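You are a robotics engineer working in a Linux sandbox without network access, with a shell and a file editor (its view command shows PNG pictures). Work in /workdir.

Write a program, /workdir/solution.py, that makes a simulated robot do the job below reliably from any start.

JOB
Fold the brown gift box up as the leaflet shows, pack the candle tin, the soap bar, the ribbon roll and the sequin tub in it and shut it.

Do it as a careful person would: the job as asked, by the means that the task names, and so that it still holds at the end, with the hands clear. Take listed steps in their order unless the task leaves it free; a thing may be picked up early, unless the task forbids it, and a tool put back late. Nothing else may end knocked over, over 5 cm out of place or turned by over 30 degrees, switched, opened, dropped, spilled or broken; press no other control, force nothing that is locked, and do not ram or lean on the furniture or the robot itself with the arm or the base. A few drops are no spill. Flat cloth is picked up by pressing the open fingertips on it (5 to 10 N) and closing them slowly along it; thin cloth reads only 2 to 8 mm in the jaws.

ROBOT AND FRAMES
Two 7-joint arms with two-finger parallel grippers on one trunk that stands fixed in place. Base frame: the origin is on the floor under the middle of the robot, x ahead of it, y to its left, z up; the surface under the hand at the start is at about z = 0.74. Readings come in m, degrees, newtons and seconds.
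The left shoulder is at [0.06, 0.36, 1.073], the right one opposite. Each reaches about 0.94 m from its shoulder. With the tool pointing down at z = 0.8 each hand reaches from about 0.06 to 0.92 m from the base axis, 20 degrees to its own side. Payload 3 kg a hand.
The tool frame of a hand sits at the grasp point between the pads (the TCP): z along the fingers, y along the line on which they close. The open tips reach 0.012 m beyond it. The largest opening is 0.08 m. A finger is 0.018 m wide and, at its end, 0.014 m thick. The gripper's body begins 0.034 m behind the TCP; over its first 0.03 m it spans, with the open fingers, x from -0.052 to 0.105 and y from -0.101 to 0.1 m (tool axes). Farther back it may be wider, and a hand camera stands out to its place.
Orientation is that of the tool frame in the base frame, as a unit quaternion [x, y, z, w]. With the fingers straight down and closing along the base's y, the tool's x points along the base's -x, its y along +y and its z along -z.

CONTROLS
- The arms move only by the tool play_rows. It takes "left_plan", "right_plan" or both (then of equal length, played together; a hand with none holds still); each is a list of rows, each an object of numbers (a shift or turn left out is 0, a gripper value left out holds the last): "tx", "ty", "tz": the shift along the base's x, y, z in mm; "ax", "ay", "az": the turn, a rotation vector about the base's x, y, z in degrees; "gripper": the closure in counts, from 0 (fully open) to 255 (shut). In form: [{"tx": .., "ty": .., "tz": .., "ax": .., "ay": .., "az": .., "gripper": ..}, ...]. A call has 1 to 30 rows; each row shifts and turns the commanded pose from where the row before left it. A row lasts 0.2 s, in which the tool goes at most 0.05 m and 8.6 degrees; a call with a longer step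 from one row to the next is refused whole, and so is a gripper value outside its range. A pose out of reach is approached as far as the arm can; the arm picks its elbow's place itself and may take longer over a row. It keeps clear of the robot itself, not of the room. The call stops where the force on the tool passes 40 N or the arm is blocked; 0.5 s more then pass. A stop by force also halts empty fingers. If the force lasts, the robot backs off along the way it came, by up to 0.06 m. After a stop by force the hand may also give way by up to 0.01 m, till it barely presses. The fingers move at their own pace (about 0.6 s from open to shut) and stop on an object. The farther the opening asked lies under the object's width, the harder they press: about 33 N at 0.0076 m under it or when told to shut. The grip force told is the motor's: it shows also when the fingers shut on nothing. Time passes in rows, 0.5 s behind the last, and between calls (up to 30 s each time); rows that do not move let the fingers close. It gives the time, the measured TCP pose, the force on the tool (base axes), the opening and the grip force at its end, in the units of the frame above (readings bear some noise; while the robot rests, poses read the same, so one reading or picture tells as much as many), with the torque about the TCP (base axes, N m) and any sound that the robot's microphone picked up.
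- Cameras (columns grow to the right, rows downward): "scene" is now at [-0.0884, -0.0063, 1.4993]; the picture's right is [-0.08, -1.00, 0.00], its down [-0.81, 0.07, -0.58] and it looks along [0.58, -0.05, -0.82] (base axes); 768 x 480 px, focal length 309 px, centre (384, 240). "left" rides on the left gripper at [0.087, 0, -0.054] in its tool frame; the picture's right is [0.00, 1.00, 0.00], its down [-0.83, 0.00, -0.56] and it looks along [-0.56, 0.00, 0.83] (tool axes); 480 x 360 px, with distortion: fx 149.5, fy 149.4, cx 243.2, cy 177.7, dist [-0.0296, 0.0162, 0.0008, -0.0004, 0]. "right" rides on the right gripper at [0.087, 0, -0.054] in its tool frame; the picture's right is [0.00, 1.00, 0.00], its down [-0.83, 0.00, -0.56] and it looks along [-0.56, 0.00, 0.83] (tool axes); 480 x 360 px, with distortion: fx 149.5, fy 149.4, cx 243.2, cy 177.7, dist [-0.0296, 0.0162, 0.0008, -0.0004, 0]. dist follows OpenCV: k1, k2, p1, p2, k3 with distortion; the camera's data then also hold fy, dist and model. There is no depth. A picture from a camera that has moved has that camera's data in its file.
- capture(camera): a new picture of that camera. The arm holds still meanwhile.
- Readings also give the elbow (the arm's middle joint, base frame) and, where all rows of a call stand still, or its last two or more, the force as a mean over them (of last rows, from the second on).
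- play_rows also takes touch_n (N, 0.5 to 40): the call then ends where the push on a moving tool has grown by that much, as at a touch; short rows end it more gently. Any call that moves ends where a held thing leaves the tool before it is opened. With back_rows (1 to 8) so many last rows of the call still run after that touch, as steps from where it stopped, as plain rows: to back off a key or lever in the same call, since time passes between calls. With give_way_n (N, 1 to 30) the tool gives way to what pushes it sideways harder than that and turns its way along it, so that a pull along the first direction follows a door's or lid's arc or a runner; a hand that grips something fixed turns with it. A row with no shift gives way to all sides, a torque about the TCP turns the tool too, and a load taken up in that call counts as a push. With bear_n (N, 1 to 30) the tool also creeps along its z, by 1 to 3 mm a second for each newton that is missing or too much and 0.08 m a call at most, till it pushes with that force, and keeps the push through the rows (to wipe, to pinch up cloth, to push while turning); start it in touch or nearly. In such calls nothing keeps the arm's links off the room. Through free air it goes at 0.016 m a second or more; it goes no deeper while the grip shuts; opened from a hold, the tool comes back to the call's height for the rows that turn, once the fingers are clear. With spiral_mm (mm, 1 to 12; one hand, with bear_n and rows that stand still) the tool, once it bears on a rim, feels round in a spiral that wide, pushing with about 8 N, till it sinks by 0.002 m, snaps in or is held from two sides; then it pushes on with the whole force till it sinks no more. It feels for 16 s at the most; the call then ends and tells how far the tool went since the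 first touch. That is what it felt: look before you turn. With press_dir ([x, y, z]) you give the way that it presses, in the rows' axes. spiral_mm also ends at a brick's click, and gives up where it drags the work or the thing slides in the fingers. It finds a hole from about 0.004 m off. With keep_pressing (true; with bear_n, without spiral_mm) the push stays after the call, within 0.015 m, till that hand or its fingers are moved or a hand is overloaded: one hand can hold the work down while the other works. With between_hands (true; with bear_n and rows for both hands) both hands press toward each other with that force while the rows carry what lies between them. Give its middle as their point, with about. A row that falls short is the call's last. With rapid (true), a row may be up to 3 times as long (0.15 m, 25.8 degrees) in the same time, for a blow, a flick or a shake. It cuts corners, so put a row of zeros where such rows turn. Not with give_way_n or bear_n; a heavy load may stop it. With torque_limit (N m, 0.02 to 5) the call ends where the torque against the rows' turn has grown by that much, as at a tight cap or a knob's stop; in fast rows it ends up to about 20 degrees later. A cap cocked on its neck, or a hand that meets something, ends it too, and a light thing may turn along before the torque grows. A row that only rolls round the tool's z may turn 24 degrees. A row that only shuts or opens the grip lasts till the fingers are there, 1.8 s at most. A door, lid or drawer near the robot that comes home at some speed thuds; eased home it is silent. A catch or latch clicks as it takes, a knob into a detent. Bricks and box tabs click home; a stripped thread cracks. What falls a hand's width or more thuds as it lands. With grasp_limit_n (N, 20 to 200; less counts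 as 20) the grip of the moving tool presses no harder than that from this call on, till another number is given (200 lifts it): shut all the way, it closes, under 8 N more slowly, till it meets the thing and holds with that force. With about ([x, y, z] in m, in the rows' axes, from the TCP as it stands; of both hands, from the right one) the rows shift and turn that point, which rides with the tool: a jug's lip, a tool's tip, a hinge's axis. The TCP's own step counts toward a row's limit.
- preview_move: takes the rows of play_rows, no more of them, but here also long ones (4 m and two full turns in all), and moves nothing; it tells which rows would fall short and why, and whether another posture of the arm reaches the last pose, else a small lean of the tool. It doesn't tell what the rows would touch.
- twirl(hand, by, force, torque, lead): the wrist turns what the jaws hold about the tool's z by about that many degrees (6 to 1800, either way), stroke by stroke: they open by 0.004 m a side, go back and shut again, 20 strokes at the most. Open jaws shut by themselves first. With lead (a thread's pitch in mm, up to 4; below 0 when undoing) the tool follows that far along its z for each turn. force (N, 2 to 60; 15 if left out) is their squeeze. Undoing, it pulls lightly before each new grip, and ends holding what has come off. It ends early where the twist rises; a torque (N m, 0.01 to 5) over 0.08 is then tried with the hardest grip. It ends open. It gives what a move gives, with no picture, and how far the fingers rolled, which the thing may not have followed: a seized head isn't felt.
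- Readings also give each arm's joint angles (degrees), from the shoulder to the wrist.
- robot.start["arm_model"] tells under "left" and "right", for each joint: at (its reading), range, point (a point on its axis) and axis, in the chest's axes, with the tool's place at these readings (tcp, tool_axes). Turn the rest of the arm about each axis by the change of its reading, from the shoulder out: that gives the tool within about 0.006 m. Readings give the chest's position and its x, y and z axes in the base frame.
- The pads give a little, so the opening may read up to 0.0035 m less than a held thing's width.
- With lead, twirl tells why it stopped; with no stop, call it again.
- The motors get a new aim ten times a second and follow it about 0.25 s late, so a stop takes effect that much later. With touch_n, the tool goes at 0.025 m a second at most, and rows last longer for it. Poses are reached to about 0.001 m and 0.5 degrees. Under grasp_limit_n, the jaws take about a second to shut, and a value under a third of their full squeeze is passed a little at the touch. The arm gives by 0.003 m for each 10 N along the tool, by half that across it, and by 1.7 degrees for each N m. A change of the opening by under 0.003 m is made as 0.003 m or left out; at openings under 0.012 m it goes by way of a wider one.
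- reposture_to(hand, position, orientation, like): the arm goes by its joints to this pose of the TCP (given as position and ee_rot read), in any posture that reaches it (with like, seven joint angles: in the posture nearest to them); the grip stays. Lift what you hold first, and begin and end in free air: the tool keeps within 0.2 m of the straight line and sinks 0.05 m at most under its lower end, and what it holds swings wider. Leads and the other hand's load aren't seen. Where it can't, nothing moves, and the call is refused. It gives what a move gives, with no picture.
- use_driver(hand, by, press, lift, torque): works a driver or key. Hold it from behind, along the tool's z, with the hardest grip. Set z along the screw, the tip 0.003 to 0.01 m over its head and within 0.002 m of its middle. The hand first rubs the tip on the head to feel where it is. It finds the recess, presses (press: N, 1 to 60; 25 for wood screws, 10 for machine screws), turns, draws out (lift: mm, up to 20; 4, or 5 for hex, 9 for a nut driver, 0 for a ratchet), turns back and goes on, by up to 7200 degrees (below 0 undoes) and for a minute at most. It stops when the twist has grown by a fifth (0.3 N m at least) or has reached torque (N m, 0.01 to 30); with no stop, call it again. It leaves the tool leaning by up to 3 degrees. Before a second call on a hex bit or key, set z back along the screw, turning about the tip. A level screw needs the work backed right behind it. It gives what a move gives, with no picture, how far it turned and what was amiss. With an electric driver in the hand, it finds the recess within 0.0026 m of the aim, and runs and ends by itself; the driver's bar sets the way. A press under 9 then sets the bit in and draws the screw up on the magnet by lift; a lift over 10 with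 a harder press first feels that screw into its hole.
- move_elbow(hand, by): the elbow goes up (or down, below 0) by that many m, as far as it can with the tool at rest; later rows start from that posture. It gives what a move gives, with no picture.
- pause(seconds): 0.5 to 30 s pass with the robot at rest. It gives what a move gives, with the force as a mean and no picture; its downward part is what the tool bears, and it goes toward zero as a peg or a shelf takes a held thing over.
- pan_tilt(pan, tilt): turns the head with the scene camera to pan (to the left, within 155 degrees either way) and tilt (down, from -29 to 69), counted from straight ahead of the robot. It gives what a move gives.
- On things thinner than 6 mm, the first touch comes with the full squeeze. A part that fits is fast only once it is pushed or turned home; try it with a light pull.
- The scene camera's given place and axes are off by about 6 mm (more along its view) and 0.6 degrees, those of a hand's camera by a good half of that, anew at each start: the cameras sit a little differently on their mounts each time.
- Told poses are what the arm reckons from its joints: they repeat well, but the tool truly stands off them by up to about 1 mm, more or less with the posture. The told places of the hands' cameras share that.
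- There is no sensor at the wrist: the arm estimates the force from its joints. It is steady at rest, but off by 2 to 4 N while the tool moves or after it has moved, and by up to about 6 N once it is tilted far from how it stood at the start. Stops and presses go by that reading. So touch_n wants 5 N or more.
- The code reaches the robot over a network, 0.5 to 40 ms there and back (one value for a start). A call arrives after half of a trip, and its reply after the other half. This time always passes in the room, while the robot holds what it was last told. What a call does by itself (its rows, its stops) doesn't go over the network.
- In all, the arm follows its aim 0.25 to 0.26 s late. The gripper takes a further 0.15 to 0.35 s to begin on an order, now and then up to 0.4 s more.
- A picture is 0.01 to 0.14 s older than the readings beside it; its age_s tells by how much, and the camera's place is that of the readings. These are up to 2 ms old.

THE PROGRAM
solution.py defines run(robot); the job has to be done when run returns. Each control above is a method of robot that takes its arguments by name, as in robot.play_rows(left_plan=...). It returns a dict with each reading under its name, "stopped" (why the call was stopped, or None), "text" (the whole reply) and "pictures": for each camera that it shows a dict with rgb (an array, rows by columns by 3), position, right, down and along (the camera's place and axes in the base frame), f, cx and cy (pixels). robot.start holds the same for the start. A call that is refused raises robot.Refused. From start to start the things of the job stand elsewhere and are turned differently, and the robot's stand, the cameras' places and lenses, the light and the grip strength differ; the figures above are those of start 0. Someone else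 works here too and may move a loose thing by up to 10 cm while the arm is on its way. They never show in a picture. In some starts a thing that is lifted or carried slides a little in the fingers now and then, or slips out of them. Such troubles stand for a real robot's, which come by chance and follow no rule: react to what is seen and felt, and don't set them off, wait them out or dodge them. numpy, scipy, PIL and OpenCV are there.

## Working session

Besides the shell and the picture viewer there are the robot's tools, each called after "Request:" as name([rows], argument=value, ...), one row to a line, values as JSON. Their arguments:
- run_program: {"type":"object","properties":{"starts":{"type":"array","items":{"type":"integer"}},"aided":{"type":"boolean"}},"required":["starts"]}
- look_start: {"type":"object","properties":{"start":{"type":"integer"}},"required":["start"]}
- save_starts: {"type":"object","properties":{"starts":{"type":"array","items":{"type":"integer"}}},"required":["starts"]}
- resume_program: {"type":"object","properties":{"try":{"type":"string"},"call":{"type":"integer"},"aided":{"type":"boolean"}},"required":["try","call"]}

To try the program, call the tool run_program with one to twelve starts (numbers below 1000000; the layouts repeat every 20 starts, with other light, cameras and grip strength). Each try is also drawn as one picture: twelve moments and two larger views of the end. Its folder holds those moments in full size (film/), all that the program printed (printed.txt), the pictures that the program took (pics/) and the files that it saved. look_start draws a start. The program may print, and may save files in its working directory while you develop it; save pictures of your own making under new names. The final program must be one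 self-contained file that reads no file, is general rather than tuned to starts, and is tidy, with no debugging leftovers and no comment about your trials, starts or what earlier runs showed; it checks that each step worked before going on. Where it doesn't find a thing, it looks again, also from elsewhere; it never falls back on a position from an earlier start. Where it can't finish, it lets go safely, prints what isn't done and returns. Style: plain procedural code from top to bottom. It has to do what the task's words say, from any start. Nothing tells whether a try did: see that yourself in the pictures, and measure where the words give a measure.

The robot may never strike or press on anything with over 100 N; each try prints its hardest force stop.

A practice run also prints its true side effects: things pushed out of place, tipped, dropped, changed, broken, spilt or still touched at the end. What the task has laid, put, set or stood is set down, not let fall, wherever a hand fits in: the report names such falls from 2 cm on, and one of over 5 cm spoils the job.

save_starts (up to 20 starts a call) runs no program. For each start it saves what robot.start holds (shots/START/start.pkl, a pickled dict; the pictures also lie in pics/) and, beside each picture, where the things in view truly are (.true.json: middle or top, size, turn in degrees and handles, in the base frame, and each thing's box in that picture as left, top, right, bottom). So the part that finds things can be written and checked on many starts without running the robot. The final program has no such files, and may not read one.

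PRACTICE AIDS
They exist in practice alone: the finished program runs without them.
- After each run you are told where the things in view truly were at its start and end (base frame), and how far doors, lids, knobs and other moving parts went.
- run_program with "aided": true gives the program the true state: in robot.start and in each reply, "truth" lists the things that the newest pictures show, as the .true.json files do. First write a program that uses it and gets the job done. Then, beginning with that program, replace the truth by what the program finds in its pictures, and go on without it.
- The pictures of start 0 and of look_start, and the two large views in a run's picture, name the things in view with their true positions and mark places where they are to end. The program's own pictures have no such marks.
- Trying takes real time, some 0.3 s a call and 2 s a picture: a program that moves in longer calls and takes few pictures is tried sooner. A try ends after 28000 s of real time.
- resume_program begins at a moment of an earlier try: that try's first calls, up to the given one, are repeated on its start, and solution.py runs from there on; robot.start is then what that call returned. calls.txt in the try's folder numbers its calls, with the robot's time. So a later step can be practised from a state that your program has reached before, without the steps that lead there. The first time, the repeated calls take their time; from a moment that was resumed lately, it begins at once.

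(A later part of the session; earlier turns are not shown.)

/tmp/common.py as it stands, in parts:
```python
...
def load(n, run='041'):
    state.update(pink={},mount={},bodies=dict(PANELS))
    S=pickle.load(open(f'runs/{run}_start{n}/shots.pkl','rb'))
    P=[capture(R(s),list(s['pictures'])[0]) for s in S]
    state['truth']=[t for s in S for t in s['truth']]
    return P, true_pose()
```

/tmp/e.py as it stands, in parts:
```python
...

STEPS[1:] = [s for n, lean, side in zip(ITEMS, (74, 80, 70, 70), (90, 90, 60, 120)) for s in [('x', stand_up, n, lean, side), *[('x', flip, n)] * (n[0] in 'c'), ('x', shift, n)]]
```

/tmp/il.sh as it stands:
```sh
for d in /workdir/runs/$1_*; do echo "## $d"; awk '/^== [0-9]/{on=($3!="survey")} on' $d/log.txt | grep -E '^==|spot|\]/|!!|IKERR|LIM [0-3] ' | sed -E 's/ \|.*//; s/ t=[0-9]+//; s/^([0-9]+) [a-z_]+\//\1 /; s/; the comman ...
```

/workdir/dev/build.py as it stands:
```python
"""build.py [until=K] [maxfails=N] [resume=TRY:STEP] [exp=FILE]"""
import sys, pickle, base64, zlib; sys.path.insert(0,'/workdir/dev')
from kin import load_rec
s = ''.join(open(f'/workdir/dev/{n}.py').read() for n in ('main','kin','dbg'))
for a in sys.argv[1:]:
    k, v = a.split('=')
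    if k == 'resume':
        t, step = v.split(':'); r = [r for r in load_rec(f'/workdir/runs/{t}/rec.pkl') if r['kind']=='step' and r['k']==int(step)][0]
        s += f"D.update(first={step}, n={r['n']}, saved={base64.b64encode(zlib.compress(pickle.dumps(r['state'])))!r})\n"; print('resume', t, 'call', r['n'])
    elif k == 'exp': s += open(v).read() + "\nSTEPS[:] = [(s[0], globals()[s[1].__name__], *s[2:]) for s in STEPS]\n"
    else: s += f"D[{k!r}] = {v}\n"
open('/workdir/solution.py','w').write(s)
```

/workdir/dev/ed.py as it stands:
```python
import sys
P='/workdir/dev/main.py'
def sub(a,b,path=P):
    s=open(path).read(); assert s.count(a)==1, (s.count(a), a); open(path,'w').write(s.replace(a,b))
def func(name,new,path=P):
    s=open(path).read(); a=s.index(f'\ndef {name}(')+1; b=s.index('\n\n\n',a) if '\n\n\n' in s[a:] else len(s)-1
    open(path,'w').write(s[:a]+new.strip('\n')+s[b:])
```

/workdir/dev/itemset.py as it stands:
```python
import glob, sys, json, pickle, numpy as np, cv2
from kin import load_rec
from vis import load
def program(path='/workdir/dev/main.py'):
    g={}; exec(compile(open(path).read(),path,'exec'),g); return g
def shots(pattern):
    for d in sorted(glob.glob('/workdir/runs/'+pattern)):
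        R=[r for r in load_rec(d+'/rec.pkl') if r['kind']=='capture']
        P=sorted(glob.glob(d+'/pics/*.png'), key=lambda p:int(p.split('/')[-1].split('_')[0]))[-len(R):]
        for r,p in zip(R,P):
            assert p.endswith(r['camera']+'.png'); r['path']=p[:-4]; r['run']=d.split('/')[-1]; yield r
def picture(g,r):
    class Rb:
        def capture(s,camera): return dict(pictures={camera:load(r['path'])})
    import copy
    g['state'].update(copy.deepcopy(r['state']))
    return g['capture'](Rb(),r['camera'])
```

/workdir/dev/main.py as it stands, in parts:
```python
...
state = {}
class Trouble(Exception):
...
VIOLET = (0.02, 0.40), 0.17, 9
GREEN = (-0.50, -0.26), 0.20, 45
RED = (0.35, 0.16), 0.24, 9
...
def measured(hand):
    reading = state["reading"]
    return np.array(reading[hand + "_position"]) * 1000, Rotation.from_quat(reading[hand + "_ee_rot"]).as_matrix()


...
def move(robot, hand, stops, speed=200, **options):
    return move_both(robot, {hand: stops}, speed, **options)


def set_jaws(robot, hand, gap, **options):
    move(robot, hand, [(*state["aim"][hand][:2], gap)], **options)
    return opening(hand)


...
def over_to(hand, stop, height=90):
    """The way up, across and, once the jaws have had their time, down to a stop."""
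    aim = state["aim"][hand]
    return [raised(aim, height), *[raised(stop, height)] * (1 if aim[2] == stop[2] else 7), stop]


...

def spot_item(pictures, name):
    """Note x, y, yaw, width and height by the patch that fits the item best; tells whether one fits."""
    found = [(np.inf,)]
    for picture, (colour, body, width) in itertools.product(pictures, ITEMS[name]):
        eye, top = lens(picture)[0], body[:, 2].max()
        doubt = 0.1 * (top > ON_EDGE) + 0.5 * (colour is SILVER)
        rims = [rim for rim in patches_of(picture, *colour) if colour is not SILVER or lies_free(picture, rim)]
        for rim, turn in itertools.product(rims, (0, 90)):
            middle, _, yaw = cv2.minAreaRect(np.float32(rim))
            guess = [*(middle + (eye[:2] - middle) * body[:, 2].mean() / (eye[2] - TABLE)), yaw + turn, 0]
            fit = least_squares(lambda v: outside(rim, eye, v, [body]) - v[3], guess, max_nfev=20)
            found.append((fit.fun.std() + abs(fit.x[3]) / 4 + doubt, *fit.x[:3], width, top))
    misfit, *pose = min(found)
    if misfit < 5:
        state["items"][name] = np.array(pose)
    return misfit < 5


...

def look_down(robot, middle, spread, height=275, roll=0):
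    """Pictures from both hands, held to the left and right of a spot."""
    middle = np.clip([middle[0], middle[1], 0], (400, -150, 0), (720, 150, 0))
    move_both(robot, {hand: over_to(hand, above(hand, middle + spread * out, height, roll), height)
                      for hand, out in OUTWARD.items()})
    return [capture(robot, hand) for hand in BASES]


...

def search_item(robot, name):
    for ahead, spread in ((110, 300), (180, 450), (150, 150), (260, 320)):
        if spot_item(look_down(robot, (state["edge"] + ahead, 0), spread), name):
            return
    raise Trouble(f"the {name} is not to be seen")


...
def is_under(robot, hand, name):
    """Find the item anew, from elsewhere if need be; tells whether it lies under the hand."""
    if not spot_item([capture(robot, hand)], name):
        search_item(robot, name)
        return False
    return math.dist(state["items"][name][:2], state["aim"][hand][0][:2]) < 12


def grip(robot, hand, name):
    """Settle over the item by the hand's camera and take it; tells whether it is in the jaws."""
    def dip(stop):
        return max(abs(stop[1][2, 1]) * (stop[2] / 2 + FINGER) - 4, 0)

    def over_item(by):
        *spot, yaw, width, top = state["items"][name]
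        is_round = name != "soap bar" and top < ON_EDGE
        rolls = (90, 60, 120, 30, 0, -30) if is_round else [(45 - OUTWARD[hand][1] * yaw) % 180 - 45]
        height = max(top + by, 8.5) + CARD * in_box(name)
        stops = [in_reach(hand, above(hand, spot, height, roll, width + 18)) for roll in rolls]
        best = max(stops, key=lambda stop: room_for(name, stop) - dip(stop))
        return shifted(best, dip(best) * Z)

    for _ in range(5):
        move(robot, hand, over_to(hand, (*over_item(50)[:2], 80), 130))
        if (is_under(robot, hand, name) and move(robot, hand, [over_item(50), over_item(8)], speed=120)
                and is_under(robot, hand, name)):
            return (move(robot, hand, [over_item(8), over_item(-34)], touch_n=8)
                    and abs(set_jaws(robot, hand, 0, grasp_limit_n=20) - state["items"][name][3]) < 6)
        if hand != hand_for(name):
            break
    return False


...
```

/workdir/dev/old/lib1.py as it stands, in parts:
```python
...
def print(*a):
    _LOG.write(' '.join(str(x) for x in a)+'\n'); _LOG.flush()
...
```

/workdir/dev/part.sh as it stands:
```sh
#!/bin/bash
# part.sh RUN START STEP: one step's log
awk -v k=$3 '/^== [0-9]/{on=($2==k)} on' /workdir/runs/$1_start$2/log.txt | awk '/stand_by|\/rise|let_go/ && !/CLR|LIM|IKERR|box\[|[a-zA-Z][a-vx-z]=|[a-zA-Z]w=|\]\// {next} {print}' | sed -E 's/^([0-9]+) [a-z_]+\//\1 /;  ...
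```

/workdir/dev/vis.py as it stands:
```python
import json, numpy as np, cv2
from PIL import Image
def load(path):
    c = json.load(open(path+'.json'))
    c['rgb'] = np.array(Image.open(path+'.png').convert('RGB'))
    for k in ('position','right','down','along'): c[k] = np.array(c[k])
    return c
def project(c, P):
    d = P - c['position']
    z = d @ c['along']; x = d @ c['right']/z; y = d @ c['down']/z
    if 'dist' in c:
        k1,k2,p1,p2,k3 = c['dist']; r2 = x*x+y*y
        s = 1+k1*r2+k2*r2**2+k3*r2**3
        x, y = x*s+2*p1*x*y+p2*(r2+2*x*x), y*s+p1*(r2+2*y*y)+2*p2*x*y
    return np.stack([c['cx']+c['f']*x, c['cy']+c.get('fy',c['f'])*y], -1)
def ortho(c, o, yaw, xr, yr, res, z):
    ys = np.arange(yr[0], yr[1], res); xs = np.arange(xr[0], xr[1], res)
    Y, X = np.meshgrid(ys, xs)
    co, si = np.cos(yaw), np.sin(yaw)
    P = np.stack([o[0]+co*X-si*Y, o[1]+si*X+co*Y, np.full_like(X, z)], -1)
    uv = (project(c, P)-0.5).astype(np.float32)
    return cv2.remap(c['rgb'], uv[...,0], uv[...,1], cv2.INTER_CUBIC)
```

```bash
cd /workdir; for s in 127 129; do grep -B3 -A1 "passed its limit" runs/096_start$s/log.txt | cut -c1-210; echo; done; dev/part.sh 096 120 9 | cut -c1-140 | tail -42
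```

```text
150 shift/carry t=227 l [-162.6 480.2 55.8] F[-1.5 -0.4 -0.8] w=40.7 ribb[-163.2 482.0 45.0]/180 | l[-11 36 2 110 -2 33 -99]
151 carry/set_down t=228 l [-163.3 480.7 34.2] F[-0.3 1.5 1.3] w=40.7 ribb[-163.5 483.0 23.0]/180 | l[-11 39 2 109 -2 31 -98]
152 carry/set_down t=230 l [-162.5 481.1 20.8] F[-2.7 -1.0 0.2] w=40.7 ribb[-163.5 483.0 10.0]/180 | l[-11 41 2 109 -2 30 -98]
  !! ['stopped in row 7 (left hand): the force on the tool passed its limit at 40 N (the readings are from after the stop); the commanded pose is now the measured one']
153 carry/set_down t=231 r [-117.0 -411.5 286.5] F[-0.9 0.3 1.7] w=79.8 | r[-13 -24 7 150 3 54 -9]

161 stand_up/rise t=242 l [-226.5 -406.7 60.1] F[0.1 -0.0 -0.6] w=42.9 sequ[-226.7 -406.0 52.0]/0 | l[-1 9 -3 162 1 10 -94]
162 stand_up t=245 l [-226.4 -406.6 60.3] F[1.2 -1.0 -2.4] w=42.9 sequ[-224.4 -413.7 57.0]/70 SWING 31 l | l[86 43 -56 155 -79 36 -4]
163 stand_up t=247 l [-226.5 -406.6 33.6] F[1.1 -0.5 0.0] w=42.9 sequ[-224.4 -413.7 30.0]/70 | l[83 48 -51 152 -78 34 -1]
  !! ['stopped in row 1 (left hand): the force on the tool passed its limit at 40 N (the readings are from after the stop); the commanded pose is now the measured one']
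164 stand_up t=248 r [-27.6 350.7 287.1] F[0.3 0.0 0.9] w=79.8 | r[13 -25 -19 150 -10 55 2]

  spot sequin tub True [330.2 539.4 58.9 44.0 25.0]
176 grip l [-96.4 713.8 87.4] F[-1.4 -0.9 -1.0] w=80.0 LIM 5 l4 SWING 32 l
  spot sequin tub True [335.4 549.5 58.7 44.0 44.0]
178 grip l [-91.2 723.7 64.2] F[-0.2 -0.3 0.0] w=62.0 LIM 7 l4 SWING 30 l
  spot sequin tub True [328.9 539.8 148.2 44.0 25.0]
180 grip l [-97.7 714.3 20.7] F[-1.4 0.3 -0.8] w=62.0
181 set_jaws l [-97.7 714.3 20.8] F[-1.4 0.2 -0.8] w=0.0
184 rise l [-97.9 714.3 130.2] F[0.2 0.4 -1.4] w=40.0 LIM 6 l4 SWING 61 l
== FAILED
187 set_jaws l [-97.9 714.5 130.1] F[-0.2 -0.1 -1.2] w=80.0 LIM 8 l4
188 rise l [-97.9 714.5 130.1] F[-0.2 -0.1 -1.2] w=80.0 LIM 8 l4
== 9 shift sequin tub
189 grip l [-97.8 715.0 87.1] F[-0.1 0.6 0.6] w=80.0 LIM 7 l4
  spot sequin tub True [244.2 603.7 56.1 44.0 44.0]
191 grip l [-182.8 777.9 105.8] F[-1.3 0.7 -2.0] w=80.0 LIM 7 l4
  spot sequin tub True [245.3 602.7 56.1 44.0 44.0]
193 grip l [-181.5 776.8 64.2] F[1.1 0.9 -1.3] w=62.0
  spot sequin tub True [244.0 601.0 59.3 44.0 44.0]
195 grip l [-182.4 775.3 21.8] F[-0.7 -1.5 -0.5] w=62.0
196 set_jaws l [-182.2 775.3 21.9] F[-0.8 -1.5 -0.7] w=42.8
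197 carry l [-103.2 729.8 110.3] F[-2.3 2.0 -0.8] w=42.8
198 set_down l [-103.5 729.5 37.4] F[-1.4 2.4 -0.9] w=42.8
199 set_down l [-103.7 729.9 23.6] F[-2.4 1.5 0.7] w=42.8
200 set_jaws l [-103.6 729.9 23.6] F[-2.5 1.5 0.9] w=50.8
202 set_jaws l [-103.3 730.2 90.0] F[-1.2 2.5 0.1] w=79.7
  spot sequin tub True [329.0 535.8 83.1 44.0 25.0]
== FAILED
== 9 shift sequin tub
208 grip l [-97.8 711.2 86.6] F[-1.3 0.7 0.4] w=79.7 LIM 5 l4
  spot sequin tub True [328.6 537.1 88.6 44.0 25.0]
210 grip l [-98.3 711.9 44.8] F[-1.5 0.2 0.5] w=61.7 LIM 5 l4 SWING 52 l
  spot sequin tub True [329.3 537.1 181.1 44.0 25.0]
212 grip l [-97.2 711.8 20.2] F[-2.5 -0.3 0.7] w=61.7
213 set_jaws l [-97.2 711.9 20.3] F[-2.6 -0.5 -0.2] w=41.2
214 carry l [-86.1 712.0 56.0] F[-1.6 -0.1 0.2] w=41.2
215 set_down l [-85.8 712.2 34.2] F[0.3 2.0 -0.5] w=41.2
216 set_down l [-85.8 711.5 20.2] F[-1.8 0.6 0.9] w=41.2
217 set_jaws l [-85.8 711.9 19.2] F[-1.7 0.1 0.0] w=49.3
218 rise l [-85.7 711.8 90.4] F[-1.3 -2.0 0.1] w=49.3 LIM 6 l4 SWING 60 l
219 set_jaws l [-85.9 711.6 89.6] F[-1.0 1.2 0.4] w=80.0
  spot sequin tub True [340.2 536.0 179.9 44.0 25.0]
== end {}
```

View /workdir/runs/096_start120/film.png

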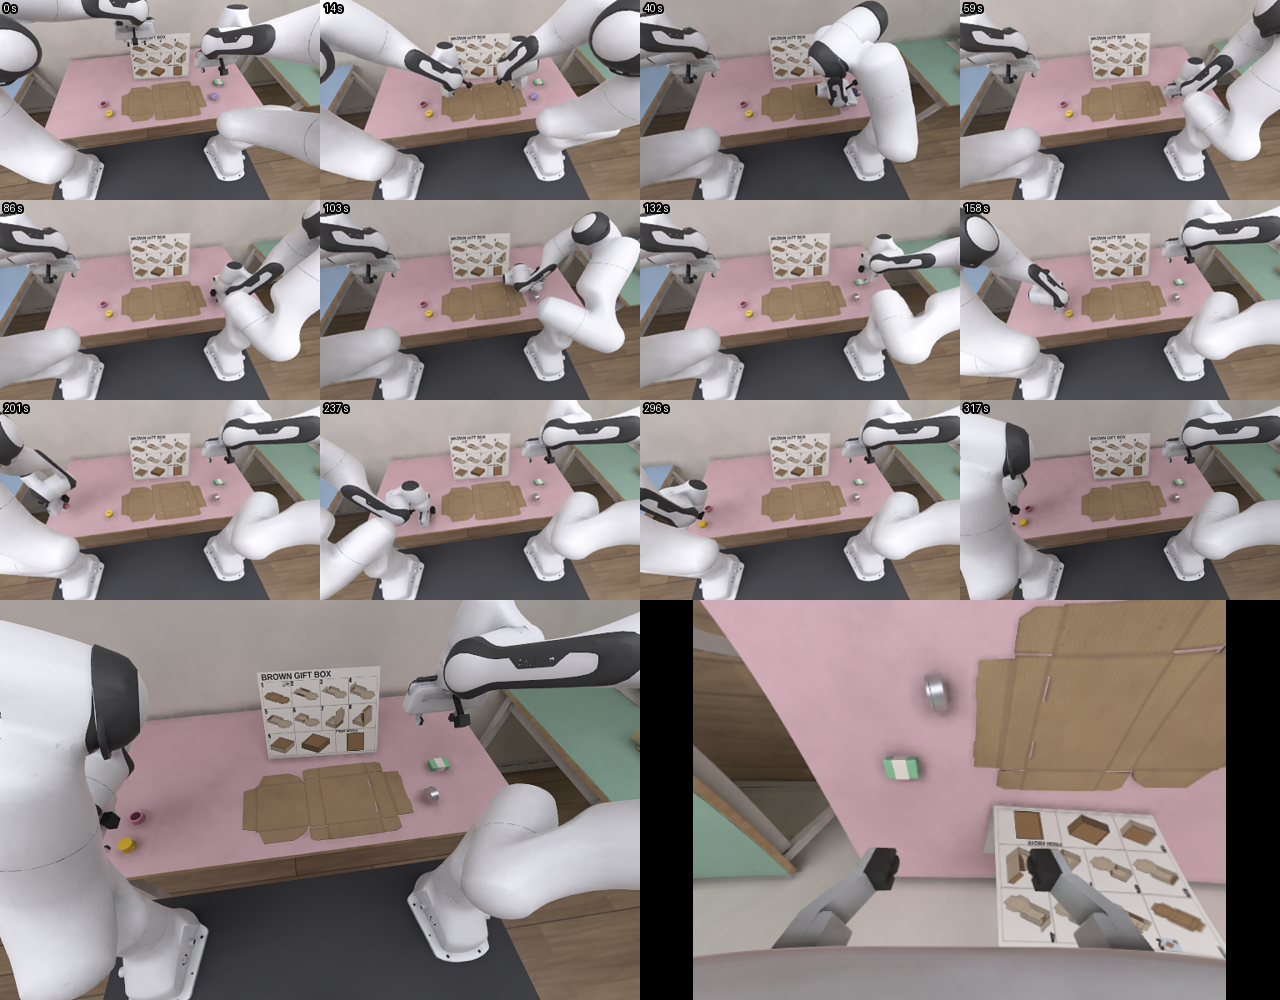

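```bash
cd /workdir; dev/py - <<'E'
from ed import *
sub('''        move(robot, hand, over_to(hand, (*over_item(50)[:2], 80), 130))
        if (is_under(robot, hand, name) and move(robot, hand, [over_item(50), over_item(8)], speed=120)
                and is_under(robot, hand, name)):
            return (move(robot, hand, [over_item(8), over_item(-34)], touch_n=8)
                    and abs(set_jaws(robot, hand, 0, grasp_limit_n=20) - state["items"][name][3]) < 6)
''','''        move(robot, hand, over_to(hand, (*over_item(110)[:2], 80), 130))
        if is_under(robot, hand, name):
            pose, way = state["items"][name], [over_item(by) for by in (60, 8, -34)]
            if move(robot, hand, way[:2], speed=120) and is_under(robot, hand, name):
                # The steeper look counts: from low down, an item on edge can pass for a flat one.
                state["items"][name] = pose
                return move(robot, hand, way[1:], touch_n=8) and abs(set_jaws(robot, hand, 0, grasp_limit_n=20) - pose[3]) < 6
''')
sub('state["aim"][hand][0][:2]) < 12','state["aim"][hand][0][:2]) < 15')
E
sed -i 's/(74, 80, 70, 70), (90, 90, 60, 120)/(74, 80, 70, 70), (90, 90, 100, 90)/' /tmp/e.py; python3 dev/build.py maxfails=12 exp=/tmp/e.py
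```

```text
(no output)
```

Request:
run_program(starts=[129,120], aided=true)

```text
start 129: the program ran to its end; ended at 301 s after 208 calls; force stops 0; side effects: none; picture: runs/097_start129/film.png
truly, at the start (base frame, m): brown gift box middle [0.554, -0.063, 0.741], turned 167.0 degrees; candle tin middle [0.618, -0.514, 0.753], turned -13.0 degrees; brown gift box inside top [0.554, -0.065, 0.743], turned 167.0 degrees; soap bar middle [0.401, -0.49, 0.752], turned 167.0 degrees; ribbon roll middle [0.372, 0.219, 0.75], turned 139.0 degrees; sequin tub middle [0.421, 0.382, 0.752], turned -159.0 degrees; brown gift box inner wall middle [0.593, 0.11, 0.741], turned to -0.0 degrees (shut 90.0, open 0.0); brown gift box wall top middle [0.587, 0.081, 0.741], turned to -0.0 degrees (shut 90.0, open 0.0); brown gift box front wall middle [0.58, 0.052, 0.741], turned to -0.0 degrees (shut 90.0, open 0.0); brown gift box right front ear middle [0.46, 0.078, 0.741], turned to -0.0 degrees (shut 90.0, open 0.0); brown gift box left front ear middle [0.7, 0.025, 0.741], turned to -0.0 degrees (shut 90.0, open 0.0); brown gift box lid flap middle [0.481, -0.395, 0.741], turned to 0.0 degrees (shut 90.0, open 0.0); brown gift box left lid wing middle [0.613, -0.317, 0.741], turned to 0.0 degrees (shut 90.0, open 0.0); brown gift box lid middle [0.504, -0.289, 0.741], turned to 0.0 degrees (shut 90.0, open 0.0); brown gift box right side middle [0.434, -0.037, 0.741], turned to 0.0 degrees (shut 90.0, open 0.0); brown gift box left side middle [0.675, -0.09, 0.741], turned to 0.0 degrees (shut 90.0, open 0.0)
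truly, at the end (base frame, m): brown gift box middle [0.554, -0.063, 0.741], turned 167.0 degrees; candle tin middle [0.621, -0.525, 0.753], turned 169.0 degrees; brown gift box inside top [0.554, -0.065, 0.743], turned 167.0 degrees; soap bar middle [0.35, -0.469, 0.775], turned -94.0 degrees; ribbon roll middle [0.372, 0.219, 0.75], turned 139.0 degrees; sequin tub middle [0.421, 0.382, 0.752], turned -159.0 degrees; brown gift box lid flap middle [0.481, -0.395, 0.741], turned to 0.0 degrees (shut 90.0, open 0.0); brown gift box right lid wing middle [0.393, -0.268, 0.741], turned to 0.0 degrees (shut 90.0, open 0.0); brown gift box lid middle [0.504, -0.289, 0.741], turned to 0.0 degrees (shut 90.0, open 0.0); brown gift box left lid wing middle [0.613, -0.317, 0.741], turned to 0.0 degrees (shut 90.0, open 0.0); brown gift box right back ear middle [0.409, -0.151, 0.741], turned to 0.0 degrees (shut 90.0, open 0.0); brown gift box back wall middle [0.529, -0.179, 0.741], turned to -0.0 degrees (shut 90.0, open 0.0); brown gift box right front ear middle [0.46, 0.078, 0.741], turned to -0.0 degrees (shut 90.0, open 0.0); brown gift box inner wall middle [0.593, 0.11, 0.741], turned to -0.0 degrees (shut 90.0, open 0.0); brown gift box wall top middle [0.587, 0.081, 0.741], turned to -0.0 degrees (shut 90.0, open 0.0); brown gift box left back ear middle [0.649, -0.205, 0.741], turned to 0.0 degrees (shut 90.0, open 0.0)
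truly, parts that move: brown gift box inner wall turns from 90 (shut) to 0 (open) degrees: -0 at the start, -0 to -0 on the way, -0 at the end; brown gift box wall top turns from 90 (shut) to 0 (open) degrees: -0 at the start, -0 to -0 on the way, -0 at the end; brown gift box front wall turns from 90 (shut) to 0 (open) degrees: -0 at the start, -0 to -0 on the way, -0 at the end; brown gift box right front ear turns from 90 (shut) to 0 (open) degrees: -0 at the start, -0 to -0 on the way, -0 at the end; brown gift box left front ear turns from 90 (shut) to 0 (open) degrees: -0 at the start, -0 to -0 on the way, -0 at the end; brown gift box lid flap turns from 90 (shut) to 0 (open) degrees: 0 at the start, 0 to 0 on the way, 0 at the end; brown gift box left lid wing turns from 90 (shut) to 0 (open) degrees: 0 at the start, 0 to 0 on the way, 0 at the end; brown gift box lid turns from 90 (shut) to 0 (open) degrees: 0 at the start, 0 to 0 on the way, 0 at the end
Could not x: its check failed. Not done: x; x; x; x; x

start 120: the program ran to its end; ended at 297 s after 208 calls; force stops 0; side effects: none; picture: runs/097_start120/film.png
truly, at the start (base frame, m): brown gift box middle [0.424, -0.176, 0.741], turned 0.0 degrees; candle tin middle [0.391, -0.443, 0.753], turned -52.0 degrees; brown gift box inside top [0.424, -0.175, 0.743], turned 0.0 degrees; soap bar middle [0.513, -0.528, 0.752], turned -93.0 degrees; ribbon roll middle [0.441, 0.303, 0.75], turned -176.0 degrees; sequin tub middle [0.361, 0.258, 0.752], turned 78.0 degrees; brown gift box inner wall middle [0.423, -0.354, 0.741], turned to -0.0 degrees (shut 90.0, open 0.0); brown gift box wall top middle [0.423, -0.324, 0.741], turned to -0.0 degrees (shut 90.0, open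 0.0); brown gift box front wall middle [0.423, -0.294, 0.741], turned to -0.0 degrees (shut 90.0, open 0.0); brown gift box left front ear middle [0.3, -0.293, 0.741], turned to -0.0 degrees (shut 90.0, open 0.0); brown gift box right front ear middle [0.546, -0.294, 0.741], turned to -0.0 degrees (shut 90.0, open 0.0); gift box leaflet middle [0.727, -0.123, 0.873], turned -94.0 degrees; brown gift box left side middle [0.301, -0.176, 0.741], turned to 0.0 degrees (shut 90.0, open 0.0); brown gift box right lid wing middle [0.538, 0.058, 0.741], turned to 0.0 degrees (shut 90.0, open 0.0); brown gift box right back ear middle [0.548, -0.059, 0.741], turned to 0.0 degrees (shut 90.0, open 0.0); brown gift box right side middle [0.547, -0.177, 0.741], turned to 0.0 degrees (shut 90.0, open 0.0)
truly, at the end (base frame, m): 
truly, parts that move: brown gift box inner wall turns from 90 (shut) to 0 (open) degrees: -0 at the start, -0 to -0 on the way, -0 at the end; brown gift box wall top turns from 90 (shut) to 0 (open) degrees: -0 at the start, -0 to -0 on the way, -0 at the end; brown gift box front wall turns from 90 (shut) to 0 (open) degrees: -0 at the start, -0 to -0 on the way, 0 at the end; brown gift box left front ear turns from 90 (shut) to 0 (open) degrees: -0 at the start, -0 to -0 on the way, 0 at the end; brown gift box right front ear turns from 90 (shut) to 0 (open) degrees: -0 at the start, -0 to -0 on the way, 0 at the end; brown gift box left side turns from 90 (shut) to 0 (open) degrees: 0 at the start, 0 to 0 on the way, 0 at the end; brown gift box right lid wing turns from 90 (shut) to 0 (open) degrees: 0 at the start, 0 to 0 on the way, 0 at the end; brown gift box right back ear turns from 90 (shut) to 0 (open) degrees: 0 at the start, 0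 to 0 on the way, 0 at the end
The box is folded, packed and shut.
```

```bash
cd /workdir; bash /tmp/il.sh 097 | awk '/^== [0-9]/{on=($3=="shift")} /^##/||on||/!!/' | grep -v -E "set_down|carry" | sed -E 's/ F\[[^]]*\]//' | head -90; grep -A3 "left the tool" runs/097_start129/log.txt | cut -c1-200
```

```text
## /workdir/runs/097_start120
== 3 shift candle tin
  cand True [373.5 -439.5 99.3 54.0 54.0] err [-1.5 1.5]
  cand True [376.1 -450.7 94.4 54.0 26.0] err [1.1 -9.7]
50 set_jaws r [-45.9 -268.8 30.8] w=58.6 cand[-45.1 -254.1 13.0]/0
  cand True [377.3 -429.4 88.8 54.0 26.0] err [-0.7 -0.4]
== FAILED
== 3 shift candle tin
  cand True [377.4 -429.4 91.8 54.0 26.0] err [-0.6 -0.4]
  cand True [377.2 -430.5 134.3 54.0 26.0] err [-0.8 -1.5]
  cand True [376.6 -453.1 178.4 54.0 26.0] err [-0.4 -0.1]
== 5 shift soap bar
  soap True [475.5 -616.6 106.8 44.0 70.0] err [-1.5 -1.6 1.8]
  soap True [476.7 -618.1 105.5 44.0 70.0] err [-0.3 -3.1 0.5]
99 set_jaws r [54.4 -430.4 42.1] w=52.1 soap[55.6 -435.7 12.0]/180
  soap True [476.8 -611.9 89.2 44.0 24.0] err [-1.2 -0.9 0.2]
== FAILED
== 5 shift soap bar
  soap True [477.2 -612.0 89.3 44.0 24.0] err [-0.8 -1.0 0.3]
  soap True [477.0 -613.6 268.9 44.0 24.0] err [-1.0 -2.6 -0.1]
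  soap True [475.1 -615.4 89.8 44.0 24.0] err [-0.9 -1.4 -0.2]
== 7 shift ribbon roll
  ribb True [437.6 306.2 77.8 44.0 44.0] err [0.6 0.2]
  ribb True [437.6 306.4 77.2 44.0 44.0] err [0.6 0.4]
142 set_jaws l [12.8 694.4 25.1] w=48.7 ribb[12.2 677.1 10.0]/180
  ribb True [440.0 501.4 181.4 44.0 20.0] err [1.0 -0.6]
== FAILED
== 7 shift ribbon roll
  ribb True [440.0 502.7 180.6 44.0 20.0] err [1.0 0.7]
  ribb True [440.0 501.4 91.2 44.0 20.0] err [1.0 -0.6]
  ribb True [440.3 528.0 90.6 44.0 20.0]
== 9 shift sequin tub
  sequ True [362.0 262.0 89.9 44.0 44.0]
  sequ True [361.3 251.5 90.6 44.0 25.0]
180 grip l [-64.4 436.9 22.1] w=61.7 LIM 1 l1
  sequ True [341.7 528.7 179.0 44.0 25.0]
== FAILED
== 9 shift sequin tub
  sequ True [341.1 529.4 90.2 44.0 25.0]
  sequ True [341.5 529.0 91.3 44.0 25.0]
  sequ True [342.0 546.3 180.5 44.0 25.0]
== end {}
## /workdir/runs/097_start129
== 3 shift candle tin
  cand True [617.4 -512.2 100.2 54.0 54.0] err [-1.6 1.8]
  cand True [620.0 -522.3 85.7 54.0 26.0] err [1.0 -8.3]
48 set_jaws r [164.4 427.3 30.7] w=60.0 cand[161.7 416.7 13.0]/0
  cand True [620.0 -505.1 89.5 54.0 26.0] err [-0.0 0.9]
== FAILED
== 3 shift candle tin
  cand True [619.5 -505.6 180.1 54.0 26.0] err [-0.5 0.4]
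  cand True [620.0 -504.8 135.3 54.0 26.0] err [-0.0 1.2]
  cand True [620.4 -524.5 90.4 54.0 26.0] err [-0.6 0.5]
== 5 shift soap bar
  soap True [373.3 -474.2 175.1 44.0 24.0] err [23.3 -5.2 89.1]
  soap True [367.8 -469.9 175.5 44.0 24.0] err [17.8 -0.9 89.5]
  soap False
  soap True [348.5 -470.3 83.5 44.0 70.0] err [-1.5 -1.3 -2.5]
  soap True [351.1 -448.6 176.2 44.0 24.0] err [1.1 20.4 -89.8]
  soap True [372.6 -476.7 174.0 44.0 24.0] err [22.6 -7.7 88.0]
  soap True [368.9 -469.5 175.9 44.0 24.0] err [18.9 -0.5 89.9]
  soap False
  soap True [348.0 -470.3 84.0 44.0 70.0] err [-2.0 -1.3 -2.0]
== FAILED
== 5 shift soap bar
  soap True [350.7 -449.0 176.0 44.0 24.0] err [0.7 20.0 90.0]
  soap True [372.0 -476.4 174.8 44.0 24.0] err [22.0 -7.4 88.8]
  soap True [368.0 -469.6 175.8 44.0 24.0] err [18.0 -0.6 89.8]
  soap False
  soap True [348.5 -470.3 84.0 44.0 70.0] err [-1.5 -1.3 -2.0]
  soap True [350.7 -449.1 175.4 44.0 24.0] err [0.7 19.9 89.4]
  soap True [371.8 -476.8 174.4 44.0 24.0] err [21.8 -7.8 88.4]
== FAILED
== 5 shift soap bar
  soap True [369.0 -469.4 175.8 44.0 24.0] err [19.0 -0.4 89.8]
  soap False
  soap True [347.9 -470.2 84.3 44.0 70.0] err [-2.1 -1.2 -1.7]
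  soap True [350.6 -448.7 176.1 44.0 24.0] err [0.6 20.3 -89.9]
  soap True [372.5 -476.7 174.6 44.0 24.0] err [22.5 -7.7 88.6]
  soap True [368.8 -469.1 175.9 44.0 24.0] err [18.8 -0.1 89.9]
  soap False
  soap True [348.4 -470.4 84.1 44.0 70.0] err [-1.6 -1.4 -1.9]
  soap True [350.6 -448.7 175.4 44.0 24.0] err [0.6 20.3 89.4]
== FAILED
== 5 shift soap bar
  soap True [372.8 -476.6 174.5 44.0 24.0] err [22.8 -7.6 88.5]
  soap True [368.2 -469.4 175.8 44.0 24.0] err [18.2 -0.4 89.8]
  soap False
  soap True [348.4 -470.3 84.2 44.0 70.0] err [-1.6 -1.3 -1.8]
  soap True [350.6 -449.0 175.7 44.0 24.0] err [0.6 20.0 89.7]
```

```bash
cd /workdir; cat > /tmp/ev4.py <<'E'
from itemset import *
from multiprocessing import Pool
import collections
src=open('/workdir/dev/main.py').read()
S=[]
for pat in ('097_*','096_*','095_*','094_*','083_*'):
  for r in shots(pat):
    if r['camera']!='scene' and r['state']['mount'] and any(w in r['where'] for w in ('views','is_under','search_item','look_down')):
        t=[t for t in r['truth'] if t['name']=='soap bar']; j=json.load(open(r['path']+'.json'))
        if t:
            d=(np.array(t[0]['centre'])-j['position'])@np.c_[j['right'],j['down'],j['along']]
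            if d[2]>0 and abs(d[0]/d[2])<0.5 and -0.8<d[1]/d[2]<0.35: S.append((r,t[0]))
def work(v):
    g={}; exec(src.replace('(-0.50, -0.26), 0.20, 45',v),g); tab=collections.defaultdict(list)
    for r,t in S:
        ok=g['spot_item']([picture(g,r)],'soap bar'); p=g['state']['items'].get('soap bar')
        tab['edge' if 45<t['tilt']<135 else 'flat', p[4] if ok else 0].append(np.hypot(*(p[:2]-np.array(t['centre'][:2])*1000)) if ok else 0)
    return v,{k:(len(e),round(np.median(e),1),round(max(e),1)) for k,e in sorted(tab.items())}
for o in Pool(2).map(work,['(-0.50, -0.26), 0.20, 45','(-0.50, -0.26), 0.25, 45','(-0.50, -0.26), 0.25, 55','(-0.50, -0.30), 0.29, 45']): print(str(o).replace('np.float64',''))
E
OMP_NUM_THREADS=1 dev/py /tmp/ev4.py
```

```text
('(-0.50, -0.26), 0.20, 45', {('edge', 0): (8, (0.0), 0), ('edge', (24.0)): (27, (20.0), (24.1)), ('edge', (70.0)): (21, (1.8), (4.2)), ('flat', 0): (1, (0.0), 0), ('flat', (24.0)): (187, (1.1), (10.8))})
('(-0.50, -0.26), 0.25, 45', {('edge', 0): (8, (0.0), 0), ('edge', (24.0)): (11, (18.4), (23.5)), ('edge', (70.0)): (37, (1.5), (4.2)), ('flat', 0): (1, (0.0), 0), ('flat', (24.0)): (187, (1.0), (10.6))})
('(-0.50, -0.26), 0.25, 55', {('edge', 0): (8, (0.0), 0), ('edge', (24.0)): (11, (18.4), (23.5)), ('edge', (70.0)): (37, (1.5), (4.2)), ('flat', 0): (1, (0.0), 0), ('flat', (24.0)): (187, (1.0), (10.6))})
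('(-0.50, -0.30), 0.29, 45', {('edge', 0): (8, (0.0), 0), ('edge', (24.0)): (10, (18.4), (19.0)), ('edge', (70.0)): (38, (1.4), (4.1)), ('flat', 0): (1, (0.0), 0), ('flat', (24.0)): (187, (1.0), (10.8))})
```

```bash
cd /workdir; sed -i 's/GREEN = (-0.50, -0.26), 0.20, 45/GREEN = (-0.50, -0.26), 0.25, 45/' dev/main.py; cat > /tmp/ev5.py <<'E'
# the survey's two high pictures, on every recorded start
from itemset import *
from multiprocessing import Pool
g=program()
seen={}
for d in sorted(glob.glob('/workdir/runs/07[6-9]_*')+glob.glob('/workdir/runs/0[89]*')):
    try:
        R=list(shots(d.split('/')[-1]))
        if R and 'survey' in R[0]['where'] and len(R)>9: seen[d.split('start')[1]]=R[:10]
    except Exception: pass
def work(k):
    R=seen[k]; st=[r for r in R if r['state']['edge']][0]['state']; T={t['name']:t for r in R[1:3] for t in r['truth']}
    P=[picture(g,dict(r,state=st)) for r in R[1:3]]; out=[]
    for n in g['ITEMS']:
        ok=g['spot_item'](P,n); v=g['state']['items'].get(n)
        out.append('--' if not ok else '??' if n not in T else f"{np.hypot(*(v[:2]-np.array(T[n]['centre'][:2])*1000)):.1f}"+'E'*int(v[4]>35))
    return k+': '+' '.join(out)
print(' | '.join(Pool(2).map(work,list(seen))))
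E
OMP_NUM_THREADS=1 dev/py /tmp/ev5.py; OMP_NUM_THREADS=1 dev/py /tmp/ev3.py '097_*' '095_*' '094_*' '083_*' '079_*' | sed 's/missed \([0-9]*\) (err 0.0.0.0)/missed \1/' | grep -E "^soap|FALSE"
```

```text
14: 2.2 3.1 0.5 0.3 | 17: 0.6 0.9 2.0 2.4 | 2: 1.3 1.0 1.6 1.6 | 3: 1.1 0.6 0.8 1.5 | 6: 1.2 0.6 0.5 2.3 | 1: 1.2 0.6 2.5 0.7 | 5: 1.3 0.7 0.4 1.7 | 9: 2.0 0.8 1.2 0.4 | 28: 0.8 0.6 2.5 2.4 | 32: 0.9 0.6 1.1 0.7 | 23: 0.4 0.7 2.1 2.4 | 31: 1.1 1.1 0.9 1.1 | 33: 1.2 1.7 0.6 0.8 | 35: 1.4 2.4 0.2 1.6 | 36: 0.7 0.6 0.5 0.9 | 38: -- 1.3 0.6 2.1 | 39: -- 0.5 15.4E 2.0 | 100: 0.6 1.0 1.0 1.9 | 114: 2.1 1.5 1.5 0.7 | 117: 1.1 0.7 0.4 0.5 | 102: 0.5 0.7 1.6 1.5 | 105: 1.1 1.2 2.0 1.0 | 107: 0.8 2.3 0.6 0.9 | 109: 1.4 0.4 1.0 1.0 | 122: 1.2 0.4 0.4 1.8 | 134: 0.6 1.0 1.2 0.4 | 137: 1.0 0.8 0.3 1.5 | 120: 1.7 1.7 0.5 2.0 | 127: 0.9 0.9 1.0 0.4 | 129: 1.0 1.1 0.5 0.8
ribbon roll absent low : FALSE 1 (err 0.0/0.0)
ribbon roll absent mid : FALSE 4 (err 0.0/0.0)
sequin tub absent low : FALSE 2 (err 0.0/0.0)
sequin tub absent mid : FALSE 6 (err 0.0/0.0)
soap bar edge high : edge 12 (err 1.2/4.2)
soap bar edge high-side : missed 8
soap bar edge low-side : missed 10
soap bar edge mid : edge 20 (err 1.5/3.0) flat 11 (err 18.4/23.5)
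soap bar edge mid-side : missed 26
soap bar flat high : flat 24 (err 0.8/1.5)
soap bar flat high-side : flat 7 (err 1.3/1.9) missed 24
soap bar flat low : flat 17 (err 1.2/22.5)
soap bar flat low-side : missed 96 flat 25 (err 1.5/2.7)
soap bar flat mid : flat 108 (err 1.2/20.7)
soap bar flat mid-side : flat 56 (err 3.5/9.2) missed 271 edge 2 (err 21.8/24.3)
soap bar over low-side : flat 1 (err 2.6/2.6) missed 2
soap bar over mid : flat 2 (err 1.4/1.7)
soap bar over mid-side : flat 1 (err 1.4/1.4) missed 5
```

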